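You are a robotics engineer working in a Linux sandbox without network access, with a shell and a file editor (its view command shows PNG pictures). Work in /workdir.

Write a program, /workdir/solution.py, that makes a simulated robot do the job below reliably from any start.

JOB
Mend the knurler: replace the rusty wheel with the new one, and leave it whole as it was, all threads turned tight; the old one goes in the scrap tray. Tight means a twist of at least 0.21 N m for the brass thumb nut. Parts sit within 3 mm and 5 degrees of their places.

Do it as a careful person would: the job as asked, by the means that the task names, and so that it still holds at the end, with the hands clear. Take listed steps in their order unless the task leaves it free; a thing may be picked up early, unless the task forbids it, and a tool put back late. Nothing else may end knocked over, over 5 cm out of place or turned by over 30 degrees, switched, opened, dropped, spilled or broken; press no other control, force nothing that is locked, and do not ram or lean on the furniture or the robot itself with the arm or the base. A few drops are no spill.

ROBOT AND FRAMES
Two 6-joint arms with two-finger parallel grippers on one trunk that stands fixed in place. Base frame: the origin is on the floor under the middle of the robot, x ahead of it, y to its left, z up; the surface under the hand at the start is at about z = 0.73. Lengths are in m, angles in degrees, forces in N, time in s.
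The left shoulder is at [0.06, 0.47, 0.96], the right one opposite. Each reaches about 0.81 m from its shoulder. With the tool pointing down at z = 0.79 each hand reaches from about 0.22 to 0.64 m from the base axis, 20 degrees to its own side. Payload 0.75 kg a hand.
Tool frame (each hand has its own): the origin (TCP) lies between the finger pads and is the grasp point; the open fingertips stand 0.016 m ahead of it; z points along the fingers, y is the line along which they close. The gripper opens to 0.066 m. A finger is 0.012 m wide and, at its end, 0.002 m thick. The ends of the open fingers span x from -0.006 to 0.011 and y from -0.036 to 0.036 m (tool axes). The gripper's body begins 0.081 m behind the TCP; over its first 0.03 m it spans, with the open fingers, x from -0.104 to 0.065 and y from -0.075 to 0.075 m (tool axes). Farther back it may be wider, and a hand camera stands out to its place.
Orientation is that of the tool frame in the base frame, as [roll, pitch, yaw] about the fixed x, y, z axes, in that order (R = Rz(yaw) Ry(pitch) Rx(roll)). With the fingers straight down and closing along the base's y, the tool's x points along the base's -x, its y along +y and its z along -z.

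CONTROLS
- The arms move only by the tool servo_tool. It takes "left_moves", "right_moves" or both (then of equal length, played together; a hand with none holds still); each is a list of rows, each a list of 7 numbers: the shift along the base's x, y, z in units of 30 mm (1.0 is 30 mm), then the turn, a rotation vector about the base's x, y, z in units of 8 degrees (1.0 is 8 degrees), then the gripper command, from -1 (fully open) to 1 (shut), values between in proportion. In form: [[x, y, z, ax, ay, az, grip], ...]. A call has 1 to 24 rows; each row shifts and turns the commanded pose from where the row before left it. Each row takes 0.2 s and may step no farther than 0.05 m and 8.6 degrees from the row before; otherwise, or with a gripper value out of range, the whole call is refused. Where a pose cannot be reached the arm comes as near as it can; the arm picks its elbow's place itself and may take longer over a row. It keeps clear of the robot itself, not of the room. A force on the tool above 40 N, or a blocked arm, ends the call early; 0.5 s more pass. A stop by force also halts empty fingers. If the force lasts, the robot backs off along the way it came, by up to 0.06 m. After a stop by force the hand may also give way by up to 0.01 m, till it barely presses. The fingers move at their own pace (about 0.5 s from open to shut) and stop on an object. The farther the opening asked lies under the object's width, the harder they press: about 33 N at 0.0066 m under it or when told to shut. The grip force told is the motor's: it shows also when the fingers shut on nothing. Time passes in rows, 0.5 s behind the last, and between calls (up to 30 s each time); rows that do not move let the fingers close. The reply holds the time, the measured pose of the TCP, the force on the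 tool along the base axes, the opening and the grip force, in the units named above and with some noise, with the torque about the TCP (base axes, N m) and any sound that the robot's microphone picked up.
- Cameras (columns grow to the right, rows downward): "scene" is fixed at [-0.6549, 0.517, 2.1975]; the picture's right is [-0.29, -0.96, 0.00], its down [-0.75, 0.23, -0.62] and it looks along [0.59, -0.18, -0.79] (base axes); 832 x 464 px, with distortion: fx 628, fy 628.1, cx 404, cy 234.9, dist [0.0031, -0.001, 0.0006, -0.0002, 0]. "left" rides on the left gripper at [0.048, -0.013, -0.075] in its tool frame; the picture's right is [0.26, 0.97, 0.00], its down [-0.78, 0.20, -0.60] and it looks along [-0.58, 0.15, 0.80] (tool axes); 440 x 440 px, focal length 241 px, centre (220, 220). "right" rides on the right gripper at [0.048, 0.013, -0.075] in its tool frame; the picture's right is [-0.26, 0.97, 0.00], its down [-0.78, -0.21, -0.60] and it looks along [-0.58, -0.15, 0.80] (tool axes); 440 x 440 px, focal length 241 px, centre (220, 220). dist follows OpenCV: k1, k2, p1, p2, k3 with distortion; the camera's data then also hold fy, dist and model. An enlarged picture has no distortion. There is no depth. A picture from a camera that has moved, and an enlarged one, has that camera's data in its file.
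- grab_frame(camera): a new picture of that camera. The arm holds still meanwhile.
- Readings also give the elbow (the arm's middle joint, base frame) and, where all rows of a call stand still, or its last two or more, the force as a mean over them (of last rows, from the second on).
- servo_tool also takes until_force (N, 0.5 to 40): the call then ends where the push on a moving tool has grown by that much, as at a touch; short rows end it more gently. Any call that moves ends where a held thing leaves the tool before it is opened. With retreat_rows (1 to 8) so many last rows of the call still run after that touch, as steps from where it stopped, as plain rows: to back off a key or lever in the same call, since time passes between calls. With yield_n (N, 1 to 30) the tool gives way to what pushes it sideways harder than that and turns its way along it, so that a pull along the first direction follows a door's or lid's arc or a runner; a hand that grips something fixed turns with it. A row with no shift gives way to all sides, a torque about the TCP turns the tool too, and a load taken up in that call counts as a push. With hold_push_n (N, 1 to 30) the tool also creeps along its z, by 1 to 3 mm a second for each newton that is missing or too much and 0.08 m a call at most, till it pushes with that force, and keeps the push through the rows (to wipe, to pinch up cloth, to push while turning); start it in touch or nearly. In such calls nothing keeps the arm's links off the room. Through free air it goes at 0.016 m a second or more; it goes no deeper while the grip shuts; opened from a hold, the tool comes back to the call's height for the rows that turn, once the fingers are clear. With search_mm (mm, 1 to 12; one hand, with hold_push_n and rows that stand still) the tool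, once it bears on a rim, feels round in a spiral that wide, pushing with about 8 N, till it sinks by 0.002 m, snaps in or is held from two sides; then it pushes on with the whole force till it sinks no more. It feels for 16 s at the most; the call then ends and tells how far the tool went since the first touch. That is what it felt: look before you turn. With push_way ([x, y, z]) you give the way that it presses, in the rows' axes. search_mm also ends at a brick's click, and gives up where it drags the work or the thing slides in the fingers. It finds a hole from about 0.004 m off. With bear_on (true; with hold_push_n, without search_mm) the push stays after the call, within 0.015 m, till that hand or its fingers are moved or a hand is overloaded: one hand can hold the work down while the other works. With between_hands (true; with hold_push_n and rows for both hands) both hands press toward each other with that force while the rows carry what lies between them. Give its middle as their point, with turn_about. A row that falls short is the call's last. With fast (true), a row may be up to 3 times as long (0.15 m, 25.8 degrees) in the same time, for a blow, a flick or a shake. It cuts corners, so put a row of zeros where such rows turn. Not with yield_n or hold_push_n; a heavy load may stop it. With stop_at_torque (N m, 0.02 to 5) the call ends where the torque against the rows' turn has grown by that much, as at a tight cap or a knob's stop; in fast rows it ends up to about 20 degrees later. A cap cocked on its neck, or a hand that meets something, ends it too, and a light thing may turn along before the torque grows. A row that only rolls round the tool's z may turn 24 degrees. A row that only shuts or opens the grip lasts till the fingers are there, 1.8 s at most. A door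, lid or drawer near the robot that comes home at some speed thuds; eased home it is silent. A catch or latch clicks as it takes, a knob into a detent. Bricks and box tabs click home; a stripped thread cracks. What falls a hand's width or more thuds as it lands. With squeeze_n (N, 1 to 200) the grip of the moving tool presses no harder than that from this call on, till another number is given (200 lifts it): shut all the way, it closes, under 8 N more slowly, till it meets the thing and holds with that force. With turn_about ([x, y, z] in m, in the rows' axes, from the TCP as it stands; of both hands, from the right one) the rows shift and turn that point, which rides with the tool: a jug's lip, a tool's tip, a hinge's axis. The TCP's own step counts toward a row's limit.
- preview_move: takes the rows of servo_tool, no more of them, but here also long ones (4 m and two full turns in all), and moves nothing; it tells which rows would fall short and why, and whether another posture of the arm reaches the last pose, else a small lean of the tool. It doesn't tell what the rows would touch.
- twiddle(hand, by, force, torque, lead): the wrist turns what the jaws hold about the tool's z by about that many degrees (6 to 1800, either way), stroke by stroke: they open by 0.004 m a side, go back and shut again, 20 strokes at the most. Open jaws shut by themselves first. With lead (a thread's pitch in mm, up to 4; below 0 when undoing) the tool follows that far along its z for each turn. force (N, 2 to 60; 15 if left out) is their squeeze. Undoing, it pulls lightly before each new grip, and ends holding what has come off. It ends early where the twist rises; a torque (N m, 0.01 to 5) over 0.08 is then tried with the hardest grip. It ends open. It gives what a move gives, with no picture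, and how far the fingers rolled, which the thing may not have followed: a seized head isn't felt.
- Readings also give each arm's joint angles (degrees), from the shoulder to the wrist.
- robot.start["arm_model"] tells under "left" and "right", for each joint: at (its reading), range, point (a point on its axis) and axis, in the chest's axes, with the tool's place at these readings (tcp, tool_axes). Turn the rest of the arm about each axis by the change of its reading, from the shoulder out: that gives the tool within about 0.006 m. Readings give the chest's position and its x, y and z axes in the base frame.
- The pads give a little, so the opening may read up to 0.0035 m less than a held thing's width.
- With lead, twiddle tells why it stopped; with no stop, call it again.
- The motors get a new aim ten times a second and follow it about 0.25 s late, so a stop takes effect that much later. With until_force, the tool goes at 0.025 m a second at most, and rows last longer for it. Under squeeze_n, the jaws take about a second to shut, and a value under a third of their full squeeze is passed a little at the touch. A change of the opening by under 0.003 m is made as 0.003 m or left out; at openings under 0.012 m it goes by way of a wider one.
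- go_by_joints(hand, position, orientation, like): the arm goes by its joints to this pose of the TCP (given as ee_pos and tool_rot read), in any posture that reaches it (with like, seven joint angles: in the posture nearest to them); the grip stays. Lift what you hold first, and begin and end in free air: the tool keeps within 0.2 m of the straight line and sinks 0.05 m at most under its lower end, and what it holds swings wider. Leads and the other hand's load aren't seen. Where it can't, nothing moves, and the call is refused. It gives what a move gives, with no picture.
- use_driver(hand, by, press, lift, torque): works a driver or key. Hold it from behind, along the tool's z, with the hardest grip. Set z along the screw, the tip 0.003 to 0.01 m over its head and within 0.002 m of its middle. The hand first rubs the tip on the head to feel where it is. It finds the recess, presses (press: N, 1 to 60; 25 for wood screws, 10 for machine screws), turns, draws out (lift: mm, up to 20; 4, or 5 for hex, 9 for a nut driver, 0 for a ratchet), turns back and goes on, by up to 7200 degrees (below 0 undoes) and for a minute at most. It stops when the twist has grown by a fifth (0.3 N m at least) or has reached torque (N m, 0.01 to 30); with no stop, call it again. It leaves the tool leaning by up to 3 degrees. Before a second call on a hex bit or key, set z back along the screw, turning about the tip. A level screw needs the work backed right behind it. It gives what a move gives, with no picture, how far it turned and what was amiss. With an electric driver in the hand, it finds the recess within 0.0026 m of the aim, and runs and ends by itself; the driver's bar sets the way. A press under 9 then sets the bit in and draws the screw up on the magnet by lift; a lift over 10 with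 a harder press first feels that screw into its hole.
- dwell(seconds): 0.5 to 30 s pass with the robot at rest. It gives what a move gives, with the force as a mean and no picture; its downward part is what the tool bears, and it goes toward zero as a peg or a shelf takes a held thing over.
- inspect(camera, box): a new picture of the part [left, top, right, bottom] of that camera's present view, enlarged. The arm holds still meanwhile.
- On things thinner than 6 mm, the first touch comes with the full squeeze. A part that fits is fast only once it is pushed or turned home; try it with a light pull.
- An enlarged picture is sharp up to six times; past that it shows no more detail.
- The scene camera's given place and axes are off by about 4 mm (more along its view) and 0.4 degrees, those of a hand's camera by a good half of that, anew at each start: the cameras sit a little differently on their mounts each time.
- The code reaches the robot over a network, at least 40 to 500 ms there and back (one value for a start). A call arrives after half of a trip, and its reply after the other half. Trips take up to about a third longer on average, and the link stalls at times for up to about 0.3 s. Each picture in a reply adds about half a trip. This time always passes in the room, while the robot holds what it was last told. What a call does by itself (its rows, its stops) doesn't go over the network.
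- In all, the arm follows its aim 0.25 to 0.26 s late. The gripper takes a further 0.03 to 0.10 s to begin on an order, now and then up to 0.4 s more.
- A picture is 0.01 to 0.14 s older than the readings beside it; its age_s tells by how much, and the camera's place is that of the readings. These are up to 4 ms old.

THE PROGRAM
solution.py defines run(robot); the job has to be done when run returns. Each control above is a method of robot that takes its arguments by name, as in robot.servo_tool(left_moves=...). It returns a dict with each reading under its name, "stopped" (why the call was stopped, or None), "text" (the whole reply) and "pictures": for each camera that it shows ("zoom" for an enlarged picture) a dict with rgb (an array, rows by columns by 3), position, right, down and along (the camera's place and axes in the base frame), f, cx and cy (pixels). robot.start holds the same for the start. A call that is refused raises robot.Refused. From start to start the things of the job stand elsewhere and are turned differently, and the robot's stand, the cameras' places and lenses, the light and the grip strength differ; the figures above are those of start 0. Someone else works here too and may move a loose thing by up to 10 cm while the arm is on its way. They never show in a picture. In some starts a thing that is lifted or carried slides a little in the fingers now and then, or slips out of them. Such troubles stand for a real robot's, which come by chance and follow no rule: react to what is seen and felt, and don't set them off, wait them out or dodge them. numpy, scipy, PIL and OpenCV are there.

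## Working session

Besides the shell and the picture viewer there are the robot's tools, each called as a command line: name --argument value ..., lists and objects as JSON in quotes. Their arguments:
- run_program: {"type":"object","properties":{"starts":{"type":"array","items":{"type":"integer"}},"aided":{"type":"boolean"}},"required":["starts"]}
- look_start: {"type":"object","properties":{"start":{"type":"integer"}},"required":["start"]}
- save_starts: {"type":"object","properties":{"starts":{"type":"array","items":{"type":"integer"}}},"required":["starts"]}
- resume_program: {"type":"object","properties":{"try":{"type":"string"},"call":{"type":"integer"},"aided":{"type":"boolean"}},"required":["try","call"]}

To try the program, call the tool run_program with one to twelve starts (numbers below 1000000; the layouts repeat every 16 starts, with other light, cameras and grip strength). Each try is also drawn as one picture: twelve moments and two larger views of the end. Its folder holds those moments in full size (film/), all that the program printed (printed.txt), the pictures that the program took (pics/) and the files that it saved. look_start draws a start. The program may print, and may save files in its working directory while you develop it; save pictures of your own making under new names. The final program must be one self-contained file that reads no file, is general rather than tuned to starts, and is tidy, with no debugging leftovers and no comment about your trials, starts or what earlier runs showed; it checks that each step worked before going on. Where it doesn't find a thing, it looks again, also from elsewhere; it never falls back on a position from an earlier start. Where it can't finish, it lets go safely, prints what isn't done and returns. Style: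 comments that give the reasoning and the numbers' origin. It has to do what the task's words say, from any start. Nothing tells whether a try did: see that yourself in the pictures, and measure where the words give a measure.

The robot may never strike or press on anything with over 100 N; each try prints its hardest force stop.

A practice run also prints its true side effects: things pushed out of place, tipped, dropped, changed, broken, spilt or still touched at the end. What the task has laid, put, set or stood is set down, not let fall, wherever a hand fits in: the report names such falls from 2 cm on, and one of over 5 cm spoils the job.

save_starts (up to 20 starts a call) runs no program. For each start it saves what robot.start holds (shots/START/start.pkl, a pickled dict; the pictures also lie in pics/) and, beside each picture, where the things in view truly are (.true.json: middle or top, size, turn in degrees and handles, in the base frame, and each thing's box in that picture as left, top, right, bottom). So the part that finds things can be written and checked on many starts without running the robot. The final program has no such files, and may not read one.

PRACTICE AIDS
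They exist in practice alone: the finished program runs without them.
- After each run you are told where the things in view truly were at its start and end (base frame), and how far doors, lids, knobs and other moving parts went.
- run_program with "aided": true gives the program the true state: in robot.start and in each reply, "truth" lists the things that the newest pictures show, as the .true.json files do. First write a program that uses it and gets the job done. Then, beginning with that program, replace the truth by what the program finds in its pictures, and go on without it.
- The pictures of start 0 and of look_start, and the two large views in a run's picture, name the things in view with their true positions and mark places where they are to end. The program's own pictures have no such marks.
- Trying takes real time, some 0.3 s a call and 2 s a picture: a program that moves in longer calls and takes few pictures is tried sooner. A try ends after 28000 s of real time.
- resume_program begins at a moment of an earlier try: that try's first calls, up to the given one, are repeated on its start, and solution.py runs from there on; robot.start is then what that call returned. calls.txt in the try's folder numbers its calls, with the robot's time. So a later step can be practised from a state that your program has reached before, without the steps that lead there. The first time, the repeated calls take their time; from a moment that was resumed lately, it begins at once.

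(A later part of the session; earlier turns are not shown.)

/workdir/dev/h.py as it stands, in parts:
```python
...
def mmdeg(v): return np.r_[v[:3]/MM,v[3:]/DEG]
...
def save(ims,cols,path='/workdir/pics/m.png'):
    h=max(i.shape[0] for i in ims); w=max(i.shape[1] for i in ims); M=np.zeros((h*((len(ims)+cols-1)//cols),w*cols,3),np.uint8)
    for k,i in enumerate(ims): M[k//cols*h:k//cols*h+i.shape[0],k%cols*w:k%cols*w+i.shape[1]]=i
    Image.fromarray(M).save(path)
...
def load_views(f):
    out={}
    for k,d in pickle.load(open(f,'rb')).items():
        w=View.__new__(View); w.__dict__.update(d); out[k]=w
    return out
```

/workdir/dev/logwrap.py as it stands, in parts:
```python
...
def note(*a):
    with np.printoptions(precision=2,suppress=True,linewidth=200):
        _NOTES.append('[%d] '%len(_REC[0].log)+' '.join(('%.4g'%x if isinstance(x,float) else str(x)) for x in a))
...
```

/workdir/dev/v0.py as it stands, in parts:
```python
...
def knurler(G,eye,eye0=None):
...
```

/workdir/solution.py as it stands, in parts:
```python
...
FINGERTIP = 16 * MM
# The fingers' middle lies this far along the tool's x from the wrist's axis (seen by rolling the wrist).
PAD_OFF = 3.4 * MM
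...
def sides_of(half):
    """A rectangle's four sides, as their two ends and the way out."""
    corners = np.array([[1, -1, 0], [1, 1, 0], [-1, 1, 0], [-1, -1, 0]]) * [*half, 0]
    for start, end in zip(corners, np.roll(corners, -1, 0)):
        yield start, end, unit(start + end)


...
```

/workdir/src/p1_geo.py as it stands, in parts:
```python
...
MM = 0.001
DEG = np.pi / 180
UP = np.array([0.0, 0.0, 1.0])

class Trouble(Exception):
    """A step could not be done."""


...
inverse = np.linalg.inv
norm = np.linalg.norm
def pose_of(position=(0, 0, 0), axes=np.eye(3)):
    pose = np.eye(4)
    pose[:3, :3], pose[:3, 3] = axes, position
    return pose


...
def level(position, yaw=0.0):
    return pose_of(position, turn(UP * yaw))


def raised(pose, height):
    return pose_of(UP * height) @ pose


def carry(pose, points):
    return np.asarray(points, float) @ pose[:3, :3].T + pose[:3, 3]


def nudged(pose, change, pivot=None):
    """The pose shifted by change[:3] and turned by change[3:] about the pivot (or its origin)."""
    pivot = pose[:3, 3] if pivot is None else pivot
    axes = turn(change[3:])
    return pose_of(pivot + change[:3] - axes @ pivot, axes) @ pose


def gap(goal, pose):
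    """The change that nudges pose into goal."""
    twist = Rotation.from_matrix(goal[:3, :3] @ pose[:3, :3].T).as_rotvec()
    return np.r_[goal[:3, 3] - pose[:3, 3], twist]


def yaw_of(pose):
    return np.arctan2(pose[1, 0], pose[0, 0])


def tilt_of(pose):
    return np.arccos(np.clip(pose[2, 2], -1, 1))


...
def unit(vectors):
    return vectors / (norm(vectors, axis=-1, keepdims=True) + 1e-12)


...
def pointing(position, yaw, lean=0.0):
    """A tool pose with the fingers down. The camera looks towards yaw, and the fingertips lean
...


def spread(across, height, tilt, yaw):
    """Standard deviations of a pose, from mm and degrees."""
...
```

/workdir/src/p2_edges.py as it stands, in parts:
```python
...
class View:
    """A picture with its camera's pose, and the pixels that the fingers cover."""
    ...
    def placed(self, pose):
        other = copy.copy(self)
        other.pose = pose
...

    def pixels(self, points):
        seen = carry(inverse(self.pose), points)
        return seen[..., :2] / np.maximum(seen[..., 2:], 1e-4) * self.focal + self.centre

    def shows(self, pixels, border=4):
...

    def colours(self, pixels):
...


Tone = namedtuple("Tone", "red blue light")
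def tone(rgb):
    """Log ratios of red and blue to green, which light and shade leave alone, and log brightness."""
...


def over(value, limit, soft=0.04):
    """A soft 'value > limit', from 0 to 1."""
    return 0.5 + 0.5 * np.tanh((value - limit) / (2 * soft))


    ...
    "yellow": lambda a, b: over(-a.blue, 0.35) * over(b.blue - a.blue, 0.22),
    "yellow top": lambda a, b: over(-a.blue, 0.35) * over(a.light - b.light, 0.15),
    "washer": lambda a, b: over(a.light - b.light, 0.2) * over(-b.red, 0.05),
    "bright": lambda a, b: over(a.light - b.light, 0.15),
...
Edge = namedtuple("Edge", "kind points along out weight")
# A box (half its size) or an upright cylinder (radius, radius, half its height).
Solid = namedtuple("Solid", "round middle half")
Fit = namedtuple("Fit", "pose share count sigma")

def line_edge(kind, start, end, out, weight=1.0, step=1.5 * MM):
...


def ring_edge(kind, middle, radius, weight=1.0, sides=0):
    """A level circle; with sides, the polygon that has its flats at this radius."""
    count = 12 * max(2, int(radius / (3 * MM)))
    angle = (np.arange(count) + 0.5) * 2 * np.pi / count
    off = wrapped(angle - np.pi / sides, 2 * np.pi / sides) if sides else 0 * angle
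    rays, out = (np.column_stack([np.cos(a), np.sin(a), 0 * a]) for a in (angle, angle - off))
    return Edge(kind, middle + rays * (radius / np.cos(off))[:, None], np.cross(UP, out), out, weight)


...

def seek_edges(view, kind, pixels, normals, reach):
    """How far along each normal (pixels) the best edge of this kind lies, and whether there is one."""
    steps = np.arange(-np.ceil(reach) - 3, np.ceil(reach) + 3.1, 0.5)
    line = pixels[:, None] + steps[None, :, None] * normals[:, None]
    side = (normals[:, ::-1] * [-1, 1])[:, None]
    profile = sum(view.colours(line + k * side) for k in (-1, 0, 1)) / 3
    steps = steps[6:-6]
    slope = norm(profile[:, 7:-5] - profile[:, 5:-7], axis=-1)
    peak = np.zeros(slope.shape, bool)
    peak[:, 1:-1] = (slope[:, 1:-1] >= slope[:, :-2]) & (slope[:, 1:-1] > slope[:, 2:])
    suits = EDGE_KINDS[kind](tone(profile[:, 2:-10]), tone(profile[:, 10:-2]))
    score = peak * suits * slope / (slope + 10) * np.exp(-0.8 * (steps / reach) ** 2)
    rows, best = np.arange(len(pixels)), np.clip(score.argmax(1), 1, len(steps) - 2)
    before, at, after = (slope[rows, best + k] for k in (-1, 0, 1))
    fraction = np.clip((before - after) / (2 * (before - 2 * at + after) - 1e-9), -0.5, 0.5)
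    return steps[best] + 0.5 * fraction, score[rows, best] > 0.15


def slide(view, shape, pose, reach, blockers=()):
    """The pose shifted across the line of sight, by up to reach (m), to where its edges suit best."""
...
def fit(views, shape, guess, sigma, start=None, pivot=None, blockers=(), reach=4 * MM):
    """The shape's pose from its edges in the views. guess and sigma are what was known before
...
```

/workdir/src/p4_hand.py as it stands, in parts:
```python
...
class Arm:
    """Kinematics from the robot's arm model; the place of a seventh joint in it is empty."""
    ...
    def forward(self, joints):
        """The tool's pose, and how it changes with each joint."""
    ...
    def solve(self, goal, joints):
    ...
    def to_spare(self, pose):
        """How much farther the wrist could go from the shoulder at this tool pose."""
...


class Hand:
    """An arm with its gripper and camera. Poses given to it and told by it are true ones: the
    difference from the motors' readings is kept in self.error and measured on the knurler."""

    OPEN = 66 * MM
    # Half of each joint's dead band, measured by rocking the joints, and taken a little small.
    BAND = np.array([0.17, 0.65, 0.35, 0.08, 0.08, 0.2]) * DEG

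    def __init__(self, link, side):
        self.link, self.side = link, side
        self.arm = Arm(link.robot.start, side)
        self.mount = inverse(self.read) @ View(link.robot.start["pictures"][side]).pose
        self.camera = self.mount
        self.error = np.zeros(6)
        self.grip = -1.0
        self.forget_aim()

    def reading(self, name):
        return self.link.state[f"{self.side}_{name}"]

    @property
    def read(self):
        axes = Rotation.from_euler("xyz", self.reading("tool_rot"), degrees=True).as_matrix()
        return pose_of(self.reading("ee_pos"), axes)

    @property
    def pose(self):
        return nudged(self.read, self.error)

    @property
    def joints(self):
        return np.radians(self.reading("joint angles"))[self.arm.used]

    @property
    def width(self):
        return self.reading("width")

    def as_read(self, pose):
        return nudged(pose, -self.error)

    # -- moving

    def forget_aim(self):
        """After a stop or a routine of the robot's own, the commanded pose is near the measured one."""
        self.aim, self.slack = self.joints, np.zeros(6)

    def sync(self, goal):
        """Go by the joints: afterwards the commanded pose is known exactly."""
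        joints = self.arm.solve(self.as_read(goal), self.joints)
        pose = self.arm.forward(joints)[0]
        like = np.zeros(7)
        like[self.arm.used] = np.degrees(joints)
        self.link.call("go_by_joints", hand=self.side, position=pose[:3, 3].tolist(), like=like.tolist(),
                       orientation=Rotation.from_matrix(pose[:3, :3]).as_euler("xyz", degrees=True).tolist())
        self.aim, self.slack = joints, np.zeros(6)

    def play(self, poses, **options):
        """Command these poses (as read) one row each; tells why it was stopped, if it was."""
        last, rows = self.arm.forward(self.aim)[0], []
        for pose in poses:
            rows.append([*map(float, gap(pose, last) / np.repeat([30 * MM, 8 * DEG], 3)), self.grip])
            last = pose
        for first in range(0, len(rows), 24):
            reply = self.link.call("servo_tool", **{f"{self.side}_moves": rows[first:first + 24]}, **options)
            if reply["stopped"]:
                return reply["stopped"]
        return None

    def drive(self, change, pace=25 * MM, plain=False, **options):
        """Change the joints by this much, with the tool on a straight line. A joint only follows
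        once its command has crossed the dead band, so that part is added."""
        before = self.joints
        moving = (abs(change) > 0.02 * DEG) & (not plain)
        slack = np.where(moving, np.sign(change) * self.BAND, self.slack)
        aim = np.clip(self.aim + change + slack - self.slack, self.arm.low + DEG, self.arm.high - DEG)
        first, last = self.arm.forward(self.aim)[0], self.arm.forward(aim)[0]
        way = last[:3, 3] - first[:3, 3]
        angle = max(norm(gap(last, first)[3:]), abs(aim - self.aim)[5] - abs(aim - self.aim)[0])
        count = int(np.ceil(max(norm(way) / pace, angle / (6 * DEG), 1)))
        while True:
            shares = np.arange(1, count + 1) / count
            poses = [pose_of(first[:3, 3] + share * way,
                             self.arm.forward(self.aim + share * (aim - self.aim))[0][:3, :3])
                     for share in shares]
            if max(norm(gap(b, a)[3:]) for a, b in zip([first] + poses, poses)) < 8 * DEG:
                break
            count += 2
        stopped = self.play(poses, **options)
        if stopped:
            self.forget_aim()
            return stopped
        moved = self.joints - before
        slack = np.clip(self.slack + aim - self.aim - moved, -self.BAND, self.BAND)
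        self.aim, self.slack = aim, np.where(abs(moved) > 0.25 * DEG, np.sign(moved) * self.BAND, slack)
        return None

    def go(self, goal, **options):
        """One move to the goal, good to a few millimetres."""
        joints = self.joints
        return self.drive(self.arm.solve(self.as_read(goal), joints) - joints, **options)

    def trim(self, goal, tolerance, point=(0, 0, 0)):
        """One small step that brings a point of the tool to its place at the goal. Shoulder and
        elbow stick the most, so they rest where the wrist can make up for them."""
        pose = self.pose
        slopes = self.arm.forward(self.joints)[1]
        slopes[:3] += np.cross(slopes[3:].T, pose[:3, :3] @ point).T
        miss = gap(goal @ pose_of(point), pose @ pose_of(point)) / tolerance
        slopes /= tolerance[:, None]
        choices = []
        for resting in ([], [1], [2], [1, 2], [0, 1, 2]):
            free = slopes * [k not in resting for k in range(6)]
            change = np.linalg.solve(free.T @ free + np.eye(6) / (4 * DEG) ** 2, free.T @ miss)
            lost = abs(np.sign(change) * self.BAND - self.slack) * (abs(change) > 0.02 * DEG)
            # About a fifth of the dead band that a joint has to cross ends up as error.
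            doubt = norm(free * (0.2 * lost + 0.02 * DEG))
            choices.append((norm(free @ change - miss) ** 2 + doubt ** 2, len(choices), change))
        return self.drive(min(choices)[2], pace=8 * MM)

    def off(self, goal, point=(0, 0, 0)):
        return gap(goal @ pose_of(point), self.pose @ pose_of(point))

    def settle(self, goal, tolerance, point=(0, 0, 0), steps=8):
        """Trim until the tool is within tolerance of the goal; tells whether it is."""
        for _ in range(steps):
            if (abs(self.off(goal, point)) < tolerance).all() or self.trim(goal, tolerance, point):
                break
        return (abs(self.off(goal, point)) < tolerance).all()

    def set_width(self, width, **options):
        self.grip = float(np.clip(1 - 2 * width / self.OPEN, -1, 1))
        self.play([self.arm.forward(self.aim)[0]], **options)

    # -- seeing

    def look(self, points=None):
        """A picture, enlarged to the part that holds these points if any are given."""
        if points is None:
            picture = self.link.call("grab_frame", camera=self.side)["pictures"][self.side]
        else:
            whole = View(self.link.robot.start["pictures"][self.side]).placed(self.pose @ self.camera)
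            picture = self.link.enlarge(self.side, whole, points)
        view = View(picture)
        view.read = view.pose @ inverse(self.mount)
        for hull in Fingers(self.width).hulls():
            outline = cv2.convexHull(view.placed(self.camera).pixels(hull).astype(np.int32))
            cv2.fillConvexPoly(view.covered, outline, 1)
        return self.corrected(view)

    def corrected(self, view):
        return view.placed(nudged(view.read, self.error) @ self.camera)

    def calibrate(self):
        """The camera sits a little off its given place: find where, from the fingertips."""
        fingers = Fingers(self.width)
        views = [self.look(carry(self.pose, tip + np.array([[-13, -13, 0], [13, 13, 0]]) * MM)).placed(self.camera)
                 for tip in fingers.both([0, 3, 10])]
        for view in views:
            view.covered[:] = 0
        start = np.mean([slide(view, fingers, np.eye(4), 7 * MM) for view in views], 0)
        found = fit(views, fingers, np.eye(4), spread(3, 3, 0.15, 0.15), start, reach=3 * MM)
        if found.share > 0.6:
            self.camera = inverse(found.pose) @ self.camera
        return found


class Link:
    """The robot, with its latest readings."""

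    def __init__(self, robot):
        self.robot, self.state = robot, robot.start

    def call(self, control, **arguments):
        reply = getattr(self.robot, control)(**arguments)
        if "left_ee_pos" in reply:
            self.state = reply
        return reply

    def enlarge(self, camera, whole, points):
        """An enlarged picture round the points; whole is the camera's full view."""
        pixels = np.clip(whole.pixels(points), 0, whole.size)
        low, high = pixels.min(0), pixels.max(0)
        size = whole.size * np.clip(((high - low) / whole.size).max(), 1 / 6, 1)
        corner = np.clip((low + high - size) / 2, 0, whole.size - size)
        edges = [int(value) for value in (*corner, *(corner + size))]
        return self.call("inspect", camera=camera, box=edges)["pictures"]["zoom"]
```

View /workdir/pics/m.png

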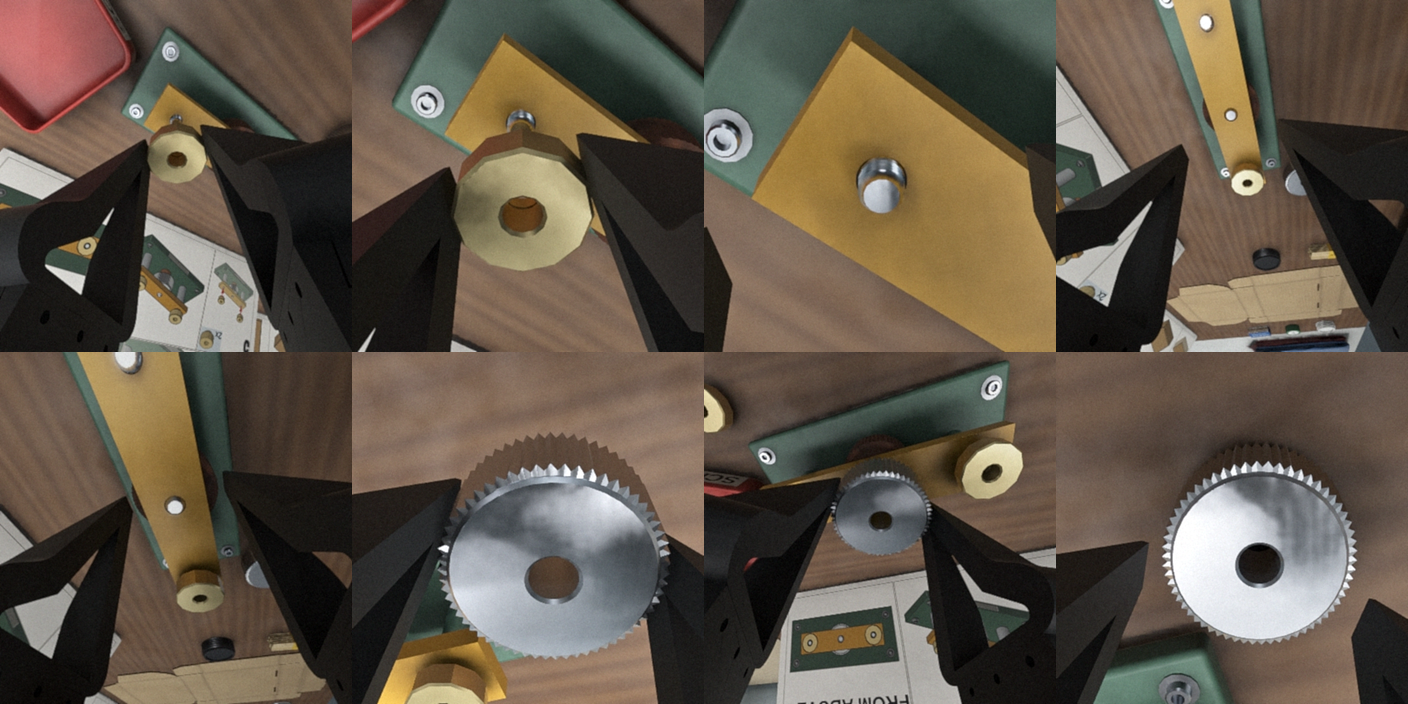

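```bash
cd /workdir && grep PIC runs/012_start9/notes.txt | cut -c1-40 | tr '\n' ';'; cat > t15.py <<'E'
exec(open('dev/h.py').read())
V=load_views('v012.pkl'); print(sorted(V))
ims=[cv2.resize(V[c].rgb.clip(0,255).astype(np.uint8),None,fx=1.5,fy=1.5,interpolation=cv2.INTER_CUBIC) for c in (322,273,)]
ks=[c for c in sorted(V) if 289<c<298]
ims+=[cv2.resize(V[c].rgb.clip(0,255).astype(np.uint8),None,fx=1.5,fy=1.5,interpolation=cv2.INTER_CUBIC) for c in ks[:2]]
save(ims,2)
E
python3 t15.py
```

```text
[104] PIC nut free left 104 0.0439 [np.f;[109] PIC nut held left 109 0 [np.float6;[110] PIC nut held zoom left 110 0 [np.f;[118] PIC nut on table left 118 0.0459 [;[120] PIC nut far left 120 0.0459 [np.fl;[124] PIC stud left 124 0.0459 [np.float;[218] PIC nut free right 218 0.0444 [np.;[223] PIC nut held right 223 0.0282 [np.;[224] PIC nut held zoom right 224 0.0282;[232] PIC nut on table right 232 0.0462 ;[234] PIC nut far right 234 0.0462 [np.f;[238] PIC stud right 238 0.0462 [np.floa;[243] PIC bridge seated right 243 0.0503;[254] PIC bridge before grip right 254 0;[259] PIC bridge held right 259 0 [np.fl;[260] PIC bridge held zoom right 260 0 [;[267] PIC bridge on table right 267 0.05;[269] PIC bridge far right 269 0.0502 [n;[273] PIC old wheel seated right 273 0.0;[276] PIC old wheel seated right 276 0.0;[279] PIC old wheel seated right 279 0.0;[288] PIC old held right 288 0 [np.float;[289] PIC old held zoom right 289 0 [np.;[291] PIC over tray right 291 0 [np.floa;[296] PIC in tray right 296 0.0581 [np.f;[298] PIC naked right 298 0.0581 [np.flo;[299] PIC peg right 299 0.0581 [np.float;[300] PIC peg right 300 0.0581 [np.float;[302] PIC naked right 302 0.0581 [np.flo;[303] PIC peg right 303 0.0581 [np.float;[304] PIC peg right 304 0.0581 [np.float;[306] PIC naked right 306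 0.0581 [np.flo;[307] PIC peg right 307 0.0581 [np.float;[308] PIC peg right 308 0.0581 [np.float;[312] PIC new wheel left 312 0.0459 [np.;[314] PIC new wheel left 314 0.0459 [np.;[316] PIC new wheel left 316 0.0459 [np.;[322] PIC new held zoom left 322 0.0462 ;[324] PIC new over axle left 324 0.0462 ;[4, 5, 6, 7, 10, 104, 109, 110, 118, 120, 124, 128, 129, 130, 131, 134, 218, 223, 224, 232, 234, 238, 242, 243, 254, 259, 260, 267, 269, 272, 273, 275, 276, 278, 279, 288, 289, 291, 296, 298, 299, 300, 302, 303, 304, 306, 307, 308, 312, 314, 316, 322, 324]
```

View /workdir/pics/m.png

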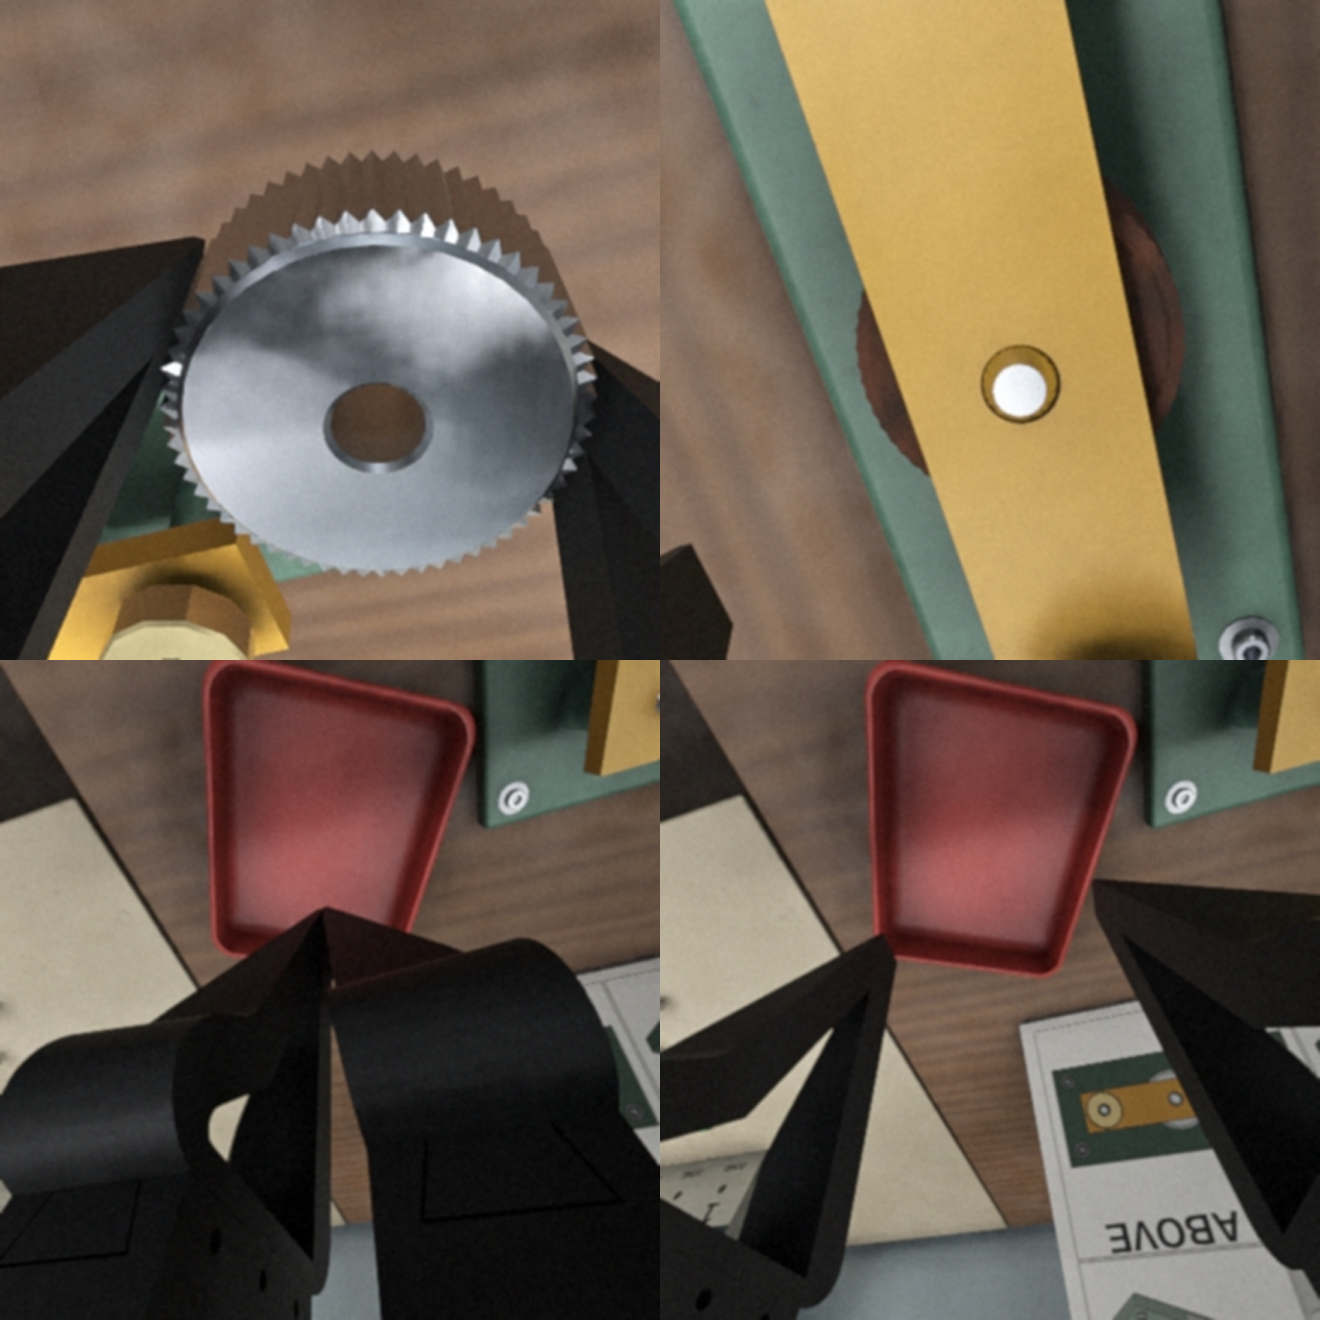

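```bash
cd /workdir && mkdir -p old && cp -r src old/src_v1 && python3 - <<'E'
import re
p=open('src/p1_geo.py').read()
p=p.replace('''class Trouble(Exception):
    """A step could not be done."""
''','''class Setback(Exception):
    """A step went wrong, and can be begun anew."""


class Trouble(Exception):
    """The job cannot be finished."""
''')
p=p.replace('''def carry(pose, points):''','''def turned(pose, angle):
    """The pose turned about its own z."""
    return pose @ level((0, 0, 0), angle)


def carry(pose, points):''')
p=p.replace('''def tilt_of(pose):''','''def bearing(way):
    return np.arctan2(way[1], way[0])


def tilt_of(pose):''')
p=p.replace("    return np.arctan2(pose[1, 0], pose[0, 0])","    return bearing(pose[:3, 0])")
p+='''

# ---------------------------------------------------------------- solids

# A box (half its size) or an upright cylinder (radius, radius, half its height).
Solid = namedtuple("Solid", "round middle half")


def box(half_x, half_y, bottom, top, x=0.0, y=0.0):
    return Solid(False, np.array([x, y, (bottom + top) / 2]), np.array([half_x, half_y, (top - bottom) / 2]))


def cylinder(radius, bottom, top, x=0.0, y=0.0):
    return box(radius, radius, bottom, top, x, y)._replace(round=True)


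def distance(solid, points):
    """From the solid's surface to each point; below zero inside."""
    off = abs(points - solid.middle)
    if solid.round:
        off = np.stack([norm(off[..., :2], axis=-1), 0 * off[..., 1], off[..., 2]], -1)
    off = off - solid.half
    return norm(np.maximum(off, 0), axis=-1) + np.minimum(off.max(-1), 0)


def rim_of(solid):
    """Points round the solid's bottom and top."""
    angle = np.arange(16) * np.pi / 8
    ring = np.column_stack([np.cos(angle), np.sin(angle)])
    if not solid.round:
        ring /= abs(ring).max(1, keepdims=True)
    return solid.middle + solid.half * [[*point, z] for z in (-1, 1) for point in ring]


def hides(solid, points, eye):
    """Which of the points lie behind the solid, seen from eye (all in the solid's frame)."""
    start, way = points - solid.middle, eye - points + 1e-9
    first, second = (-solid.half - start) / way, (solid.half - start) / way
    enter = np.maximum(np.minimum(first, second).max(1), 0)
    leave = np.minimum(np.maximum(first, second).min(1), 1)
    if not solid.round:
        return enter < leave
    nearest = -(start[:, :2] * way[:, :2]).sum(1) / (way[:, :2] ** 2).sum(1)
    passing = start[:, :2] + np.clip(nearest, enter, leave)[:, None] * way[:, :2]
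    return (enter < leave) & (norm(passing, axis=1) < solid.half[0])
'''
open('src/p1_geo.py','w').write(p)

p=open('src/p2_edges.py').read()
a=p.index('def ring_edge'); b=p.index('def seek_edges')
p=p[:a]+'''def ring_edge(kind, middle, radius, weight=1.0):
    count = 12 * max(2, int(radius / (3 * MM)))
    angle = (np.arange(count) + 0.5) * 2 * np.pi / count
    out = np.column_stack([np.cos(angle), np.sin(angle), 0 * angle])
    return Edge(kind, middle + radius * out, np.cross(UP, out), out, weight)


def visible_edges(view, shape, pose, blockers):
    """Per edge of the shape: the edge, and its visible points with their pixels and normals."""
    eye = view.pose[:3, 3]
    edges = shape.edges(carry(inverse(pose), eye))
    points = carry(pose, np.vstack([edge.points for edge in edges]))
    free = view.shows(view.pixels(points))
    # An edge is tested from 2 mm nearer to the eye, so that its own solid does not hide it.
    points += 2 * MM * unit(eye - points)
    for other, place in [(shape, pose), *blockers]:
        back = inverse(place)
        for solid in other.solids:
            free &= ~hides(solid, carry(back, points), carry(back, eye))
    for edge, shown in zip(edges, np.split(free, np.cumsum([len(edge.points) for edge in edges]))):
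        if shown.any():
            pixels, ahead, outside = (view.pixels(carry(pose, (edge.points + 1e-4 * step)[shown]))
                                      for step in (0, edge.along, edge.out))
            normals = unit(ahead - pixels)[:, ::-1] * [-1, 1]
            normals *= np.sign(((outside - pixels) * normals).sum(1))[:, None]
            yield edge, edge.points[shown], pixels, normals


'''+p[b:]
p=p.replace('''# A box (half its size) or an upright cylinder (radius, radius, half its height).
Solid = namedtuple("Solid", "round middle half")
''','')
p=p.replace('''    def pixels(self, points):''','''    def without(self, hulls):
        """The same view, with these convex sets of points covered as well."""
        other = copy.copy(self)
        other.covered = self.covered.copy()
        for hull in hulls:
            if carry(inverse(self.pose), hull)[:, 2].min() > 0:
                outline = cv2.convexHull(np.clip(self.pixels(hull), -9999, 9999).astype(np.int32))
                cv2.fillConvexPoly(other.covered, outline, 1)
        return other

    def pixels(self, points):''')
p=p.replace('''    "washer":''','''    "red": lambda a, b: over(a.red, 0.3) * over(a.red - b.red, 0.15),
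    "washer":''')
p=p.replace('''def over(value, limit''','''def against_wood(view, pixels):
    """The tones at these pixels less that of the table, which takes out the camera's colour cast."""
    whole = tone(view.rgb)
    # Under any cast the table is a little red and lacks a little blue; paper and steel are not red.
    wood = (abs(whole.red - 0.21) < 0.11) & (abs(whole.blue + 0.2) < 0.15) & (whole.light > 3.6)
    usual = np.median(np.array(whole)[:, wood], 1) if wood.sum() > 500 else (0.19, -0.18, 4.4)
    return Tone(*(value - base for value, base in zip(tone(view.colours(pixels)), usual)))


def over(value, limit''')
open('src/p2_edges.py','w').write(p)
E
cat > src/p3_shapes.py <<'E'


# ---------------------------------------------------------------- the things

TABLE = 0.73
# The sizes were measured in enlarged pictures. The knurler's frame has its origin on the table
# under the axle, x along the bridge and z up; a thing's frame lies in the middle of its underside.
STUDS = (-58 * MM, 58 * MM)
STUD_TOP, AXLE_TOP = 67.5 * MM, 63 * MM
WHEEL_SEAT, BRIDGE_SEAT, NUT_SEAT = 28 * MM, 51 * MM, 61 * MM
# The studs are M8, and stand 6 mm deep in a nut.
PITCH, THREAD = 1.25 * MM, 6 * MM
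FINGERTIP = 16 * MM
# The fingers' middle lies this far along the tool's x from the wrist's axis (seen by rolling the wrist).
PAD_OFF = 3.4 * MM
# The robot's own deck, as the scene camera shows it.
DECK = box(0.17, 0.6, TABLE, 0.83)

# Each shape has: body (its outline), solids, edges(eye), and looks(tone), which tells how well a
# colour suits its top. A part also has width (between the fingers), low (the fingertips' height
# over its underside), pad (its middle along the tool's x) and entry (where it meets its pegs).


def sides_of(half):
    """A rectangle's four sides, as their two ends and the way out."""
    corners = np.array([[1, -1, 0], [1, 1, 0], [-1, 1, 0], [-1, -1, 0]]) * [*half[:2], 0]
    for start, end in zip(corners, np.roll(corners, -1, 0)):
        yield start, end, unit(start + end)


class Nut:
    # It is held on the wrist's axis, so that rolling the wrist turns it in place.
    height, width, low, pad, entry = 16 * MM, 29 * MM, 3.5 * MM, 0.0, STUD_TOP
    body = cylinder(15 * MM, 0, height)
    solids = [body]

    def edges(self, eye):
        return [ring_edge("bright", UP * self.height, 13.97 * MM), ring_edge("dark", UP * self.height, 4.95 * MM)]

    def looks(self, tone):
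        return over(tone.light, 0.45, 0.08) * over(-tone.red, 0.07)


class Bridge:
    # The wheel's rim stands out 1 mm under it, so the fingertips must not reach past its underside.
    height, width, low, pad, entry = 10 * MM, 32 * MM, 2 * MM, PAD_OFF, STUD_TOP
    body = box(75 * MM, 16 * MM, 0, height)
    solids = [body]

    def edges(self, eye):
        top = UP * self.height
        edges = [ring_edge("any", top, 5.2 * MM)] + [ring_edge("any", top + [x, 0, 0], 4.4 * MM) for x in STUDS]
        for start, end, out in sides_of(self.body.half):
            side_shows = (eye - start) @ out / eye[2]
            if side_shows < 0:
                edges.append(line_edge("yellow", start + top, end + top, out))
            elif side_shows > 0.1:
                edges.append(line_edge("yellow top", start + top, end + top, out))
                edges.append(line_edge("yellow", start, end, out, 0.5))
        return edges

    def looks(self, tone):
        return over(-tone.blue, 0.2) * over(-abs(tone.red), -0.17) * over(tone.light, 0)


class Wheel:
    # The pads sink between its teeth, so it reads 1.5 mm narrower than it is.
    height, width, low, pad, entry = 22 * MM, 46.5 * MM, 5 * MM, PAD_OFF, AXLE_TOP
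    body = cylinder(24 * MM, 0, height)
    solids = [body]

    def edges(self, eye):
        # The face mirrors the room, so it may be lighter or darker than its chamfers.
        return [ring_edge("any", UP * self.height, radius * MM) for radius in (21.25, 5.9)]

    def looks(self, tone):
        return over(tone.light, 0.3, 0.08) * over(tone.blue, 0.07)


class RustyWheel(Wheel):
    def looks(self, tone):
        return over(-tone.light, 0.2, 0.08) * over(tone.red, 0.0)


class Tray:
    height, floor = 30 * MM, 4 * MM
    body = box(50 * MM, 60 * MM, 0, height)
    solids = [box(*np.array(wall) * MM) for side in (-1, 1)
              for wall in ((2.5, 60, 0, 30, side * 47.5, 0), (50, 2.5, 0, 30, 0, side * 57.5))]

    def edges(self, eye):
        edges = []
        for start, end, out in sides_of(self.body.half):
            # The outline is the rim, or the foot of a wall that shows; the corners are rounded.
            height, corner = UP * self.height * ((eye - start) @ out < 0), 10 * MM * unit(end - start)
            edges.append(line_edge("red", start + corner + height, end - corner + height, out, 0.1, 2.5 * MM))
        return edges

    def looks(self, tone):
        return over(tone.red, 0.2)


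class Knurler:
    """The fixed base with its pegs, together with the parts that are known to sit on it."""
    fixed = ([box(95 * MM, 40 * MM, 0, 13.5 * MM), cylinder(12 * MM, 0, WHEEL_SEAT), cylinder(5 * MM, 0, AXLE_TOP)]
             + [cylinder(radius * MM, 0, top, x) for x in STUDS for radius, top in ((10, BRIDGE_SEAT), (4, STUD_TOP))])

    def __init__(self, seated=()):
        self.seated = list(seated)
        self.solids = self.fixed + [shape.body._replace(middle=shape.body.middle + seat) for shape, seat in self.seated]

    def edges(self, eye):
        edges = [ring_edge("any", UP * AXLE_TOP, 3.58 * MM)]
        edges += [ring_edge("any", [x, 0, STUD_TOP], 3 * MM) for x in STUDS]
        edges += [ring_edge("washer", np.array([x, y, 15.3]) * MM, 6.36 * MM) for x in (-83, 83) for y in (-28, 28)]
        # The base's rim is rounded by 2 mm; where its dark side shows, the outline is not used.
        for start, end, out in sides_of(np.array([93, 38]) * MM):
            start, end = start + UP * 12 * MM, end + UP * 12 * MM
            if (eye - start) @ out < 0:
                graze = unit(np.cross(end - start, eye - start))
                graze *= 2 * MM * np.sign(graze @ out)
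                edges.append(line_edge("green", start + graze, end + graze, out, 0.3, 2.5 * MM))
        for shape, seat in self.seated:
            if not isinstance(shape, RustyWheel):
                edges += [edge._replace(points=edge.points + seat) for edge in shape.edges(eye - seat)]
        return edges


class Gripper:
    """The gripper in the tool's frame; its fingers were measured in enlarged pictures."""
    solids = []

    def __init__(self, width):
        self.width = width

    def both(self, points):
        points = np.array(points) * MM + [PAD_OFF, self.width / 2, 0]
        return [points * [1, side, 1] for side in (-1, 1)]

    def edges(self, eye):
        ends = self.both([[3.9, 0, 16], [-3.9, 0, 16], [-5.3, 0.15, 14.5], [-12.7, 2.2, -6],
                          [5.1, 3.3, 14.5], [9.8, 11.1, -6]])
        outs = np.array([[0, -1, 0], [-1, -1, 0], [1, 1, 0]])
        return [line_edge("dark", *points[2 * k:2 * k + 2], outs[k] * [1, side, 1], step=0.6 * MM)
                for side, points in zip((-1, 1), ends) for k in range(3)]

    def blades(self):
        """Points on the two tapered blades, from the tips to the knuckles."""
        tip = [[x, y, 16.7] for x in (-5.5, 0, 5.5) for y in (-0.5, 3.5)]
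        root = [[x, y, -46] for x in (-28, -3, 21) for y in (-0.5, 29)]
        return self.both(np.linspace(tip, root, 8).reshape(-1, 3))

    def hulls(self):
        """Convex pieces that hold what the camera sees of the fingers."""
        return self.blades() + self.both([[x, y, z] for x in (-20, 20) for y in (0, 34) for z in (-42, -62)])

    def outline(self):
        """The points that could meet something: blades, camera housing and body."""
        housing = box(17 * MM, 30 * MM, -85 * MM, -51 * MM, 48 * MM)
        body = box(85 * MM, 75 * MM, -111 * MM, -81 * MM, -20 * MM)
        return np.vstack([*self.blades(), rim_of(housing)[16:], rim_of(body)[16:]])


class Thing:
    """A part or the tray, and where it is: in a hand, on its seat in the knurler, or loose."""

    def __init__(self, name, shape, seat=None):
        self.name, self.shape = name, shape
        self.seat = None if seat is None else np.array(seat, float)
        self.seated, self.hand, self.place = False, None, None

    @property
    def pose(self):
        return self.place if self.hand is None else self.hand.pose @ self.place

    def rests(self, pose, seated=False):
        self.seated, self.hand, self.place = seated, None, pose

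    def held(self, hand, pose_in_tool):
        self.seated, self.hand, self.place = False, hand, pose_in_tool
E
python3 - <<'E'
p=open('/workdir/src/p4_hand.py').read()
arm=p[:p.index('class Hand:')]
link=p[p.index('class Link:'):].rstrip()+'\n'
hand='''class Hand:
    """An arm with its gripper and camera. Poses given to it and told by it are true ones: the
    difference from the motors' readings is kept in self.error and measured on the knurler."""

    OPEN = 66 * MM
    # Half of each joint's dead band, measured by rocking the joints, and taken a little small.
    BAND = np.array([0.2, 0.7, 0.4, 0.03, 0.03, 0.03]) * DEG

    def __init__(self, link, side):
        self.link, self.side = link, side
        self.arm = Arm(link.robot.start, side)
        self.blank = View(link.robot.start["pictures"][side])
        self.mount = self.camera = inverse(self.read) @ self.blank.pose
        self.error = np.zeros(6)
        self.calibrated = self.fixed = False
        self.grip = -1.0
        # In front of its shoulder and high up, it is clear of the work and of the other hand.
        self.home = pointing([0.27, 0.85 * self.arm.shoulder[1], 1.0], 0)
        self.forget_aim()

    def reading(self, name):
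        return self.link.state[f"{self.side}_{name}"]

    @property
    def read(self):
        axes = Rotation.from_euler("xyz", self.reading("tool_rot"), degrees=True).as_matrix()
        return pose_of(self.reading("ee_pos"), axes)

    @property
    def pose(self):
        return nudged(self.read, self.error)

    @property
    def joints(self):
        """The joints' readings are coarser than the tool's, so they only seed the solution."""
        return self.arm.solve(self.read, np.radians(self.reading("joint angles"))[self.arm.used])

    @property
    def width(self):
        return self.reading("width")

    def as_read(self, pose):
        return nudged(pose, -self.error)

    def reaches(self, pose, spare=8 * MM):
        return self.arm.to_spare(self.as_read(pose)) > spare

    def outward(self, point):
        """The yaw at which the wrist's roll is in the middle of its range."""
        return bearing(point - self.arm.shoulder)

    def off(self, goal, point=(0, 0, 0)):
        """The change that would bring this point of the tool to its place at the goal."""
        return gap(goal @ pose_of(point), self.pose @ pose_of(point))

    # -- moving

    def forget_aim(self):
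        """After a stop, the commanded pose is near the measured one."""
        self.aim, self.slack = self.joints, np.zeros(6)

    def go_by_joints(self, goal):
        """Afterwards the commanded pose is known exactly."""
        joints = self.arm.solve(self.as_read(goal), self.joints)
        pose = self.arm.forward(joints)[0]
        like = np.zeros(7)
        like[self.arm.used] = np.degrees(joints)
        self.link.call("go_by_joints", hand=self.side, position=pose[:3, 3].tolist(), like=like.tolist(),
                       orientation=Rotation.from_matrix(pose[:3, :3]).as_euler("xyz", degrees=True).tolist())
        self.aim, self.slack = joints, np.zeros(6)

    def rows_to(self, aim, pace, turning):
        """Rows that take the commanded tool on a straight line to where these joints put it."""
        first, last = self.arm.forward(self.aim)[0], self.arm.forward(aim)[0]
        way = last[:3, 3] - first[:3, 3]
        count = max(1, int(np.ceil(norm(way) / pace)), int(abs(aim - self.aim)[5] / (30 * DEG)))
        while True:
            poses = [pose_of(first[:3, 3] + share * way,
                             self.arm.forward(self.aim + share * (aim - self.aim))[0][:3, :3])
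                     for share in np.linspace(0, 1, count + 1)]
            steps = np.array([gap(after, before) for before, after in zip(poses, poses[1:])])
            widest = norm(steps[:, 3:], axis=1).max()
            if widest <= turning:
                return (steps / np.repeat([30 * MM, 8 * DEG], 3)).tolist()
            count = int(np.ceil(count * widest / turning))

    def drive(self, change, width=None, pace=30 * MM, turning=8 * DEG, **options):
        """Set the fingers, then change the joints by this much. A joint only follows once its
        command has crossed the dead band, so that part is added. Tells whether an option stopped it."""
        before = self.joints
        moving = abs(change) > 0.25 * self.BAND
        slack = np.where(moving, np.sign(change) * self.BAND, self.slack)
        aim = np.clip(self.aim + moving * change + slack - self.slack, self.arm.low + DEG, self.arm.high - DEG)
        rows = self.rows_to(aim, pace, turning) if moving.any() else []
        if width is not None:
            self.grip = float(np.clip(1 - 2 * width / self.OPEN, -1, 1))
            rows.insert(0, [0.0] * 6)
        for first in range(0, len(rows), 24):
            moves = [[*row, self.grip] for row in rows[first:first + 24]]
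            stopped = self.link.call("servo_tool", **{f"{self.side}_moves": moves}, **options)["stopped"]
            if stopped:
                self.forget_aim()
                if "stop_at_torque" in options and "left the tool" not in stopped:
                    return True
                raise Setback(f"the {self.side} hand was stopped: {stopped}")
        moved = self.joints - before
        slack = np.clip(self.slack + aim - self.aim - moved, -self.BAND, self.BAND)
        self.aim, self.slack = aim, np.where(abs(moved) > 0.25 * DEG, np.sign(moved) * self.BAND, slack)
        return False

    def set_width(self, width):
        self.drive(np.zeros(6), width)

    def go(self, goal, **options):
        """One move to the goal, good to a few millimetres."""
        joints = self.joints
        self.drive(self.arm.solve(self.as_read(goal), joints) - joints, **options)

    def rise(self, height, **options):
        self.go(raised(self.pose, height), **options)

    def roll(self, angle, **options):
        """Turn the wrist alone; above zero is anticlockwise seen from above."""
        way = np.sign(self.arm.forward(self.aim)[1][5, 5])
        return self.drive(np.array([0, 0, 0, 0, 0, way * angle]), **options)

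    def creep(self, goal, point):
        """A fine step. Shoulder and elbow stick, so they only set the height, and the wrist swings
        the point into place as long as that tilts the tool by no more than 1.2 degrees."""
        miss, joints = self.off(goal, point), self.joints
        pose, slopes = self.arm.forward(joints)
        slopes[:3] += np.cross(slopes[3:].T, pose[:3, :3] @ point).T
        change = np.zeros(6)
        if abs(miss[2]) > 1 * MM:
            change = self.arm.solve(raised(pose, miss[2]), joints) - joints
        # The wrist scatters by about 0.7 mm a move, so a little less than the whole miss is asked.
        swing = 0.85 * np.linalg.solve(slopes[[0, 1, 5], 3:], miss[[0, 1, 5]])
        if norm(miss[3:5] - slopes[3:5, 3:] @ swing) > 1.2 * DEG:
            self.go(goal, pace=8 * MM)
        else:
            self.drive(change + np.r_[0, 0, 0, swing], pace=8 * MM)

    def settle(self, goal, point, across, yaw=3 * DEG, steps=6):
        """Creep until the point is this near to its place; tells whether it is."""
        for step in range(steps + 1):
            miss = self.off(goal, point)
            if norm(miss[:2]) < across and abs(miss[2]) < 1.3 * MM and abs(miss[5]) < yaw:
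                return True
            if step < steps:
                self.creep(goal, point)
        return False

    # -- seeing

    def would_see(self, pose):
        """The camera's field at this tool pose, with the fingers as they are."""
        return self.blank.placed(self.camera).without(Gripper(self.width).hulls()).placed(pose @ self.camera)

    def look(self, points=None):
        """A picture, enlarged to the part that holds these points if any are given."""
        if points is None:
            picture = self.link.call("grab_frame", camera=self.side)["pictures"][self.side]
        else:
            picture = self.link.enlarge(self.side, self.blank.placed(self.pose @ self.camera), points)
        view = View(picture)
        view.read = view.pose @ inverse(self.mount)
        return self.corrected(view.placed(self.camera).without(Gripper(self.width).hulls()))

    def corrected(self, view):
        return view.placed(nudged(view.read, self.error) @ self.camera)

    def calibrate(self):
        """The camera sits a little off its given place: find where, from the fingertips."""
        fingers = Gripper(self.width)
        views = [self.look(carry(self.pose, tip + np.array([[-13, -13, 0], [13, 13, 0]]) * MM)).placed(self.camera)
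                 for tip in fingers.both([0, 3, 10])]
        for view in views:
            view.covered[:] = 0
        start = np.mean([slide(view, fingers, np.eye(4), 7 * MM) for view in views], 0)
        found = fit(views, fingers, np.eye(4), spread(3, 3, 0.15, 0.15), start, reach=3 * MM)
        note('calibrate', self.side, found.share, mmdeg(gap(found.pose, np.eye(4))))
        if found.share > 0.6:
            self.camera, self.calibrated = inverse(found.pose) @ self.camera, True


'''
open('/workdir/src/p4_hand.py','w').write(arm+hand+link)
E
grep -n '"stopped"\|stopped' -r runs/012_start9/printed.txt | head -3; head -30 runs/012_start9/calls.txt | cut -c1-150
```

```text
1 1.8 s go_by_joints
2 3.9 s go_by_joints
3 8.1 s servo_tool
4 8.4 s inspect
5 8.8 s inspect
6 9.4 s grab_frame
7 10.0 s inspect
8 11.4 s servo_tool
9 17.0 s servo_tool
10 17.3 s inspect
11 18.8 s servo_tool
12 19.8 s servo_tool
13 20.8 s servo_tool
14 21.8 s servo_tool
15 22.8 s servo_tool
16 23.8 s servo_tool
17 25.4 s servo_tool
18 29.2 s servo_tool
19 30.4 s servo_tool
20 36.0 s servo_tool
21 38.1 s servo_tool
22 39.9 s servo_tool
23 41.1 s servo_tool
24 44.5 s servo_tool
25 45.7 s servo_tool
26 49.7 s servo_tool
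27 52.9 s servo_tool
28 54.5 s servo_tool
29 55.7 s servo_tool
30 56.7 s servo_tool
```

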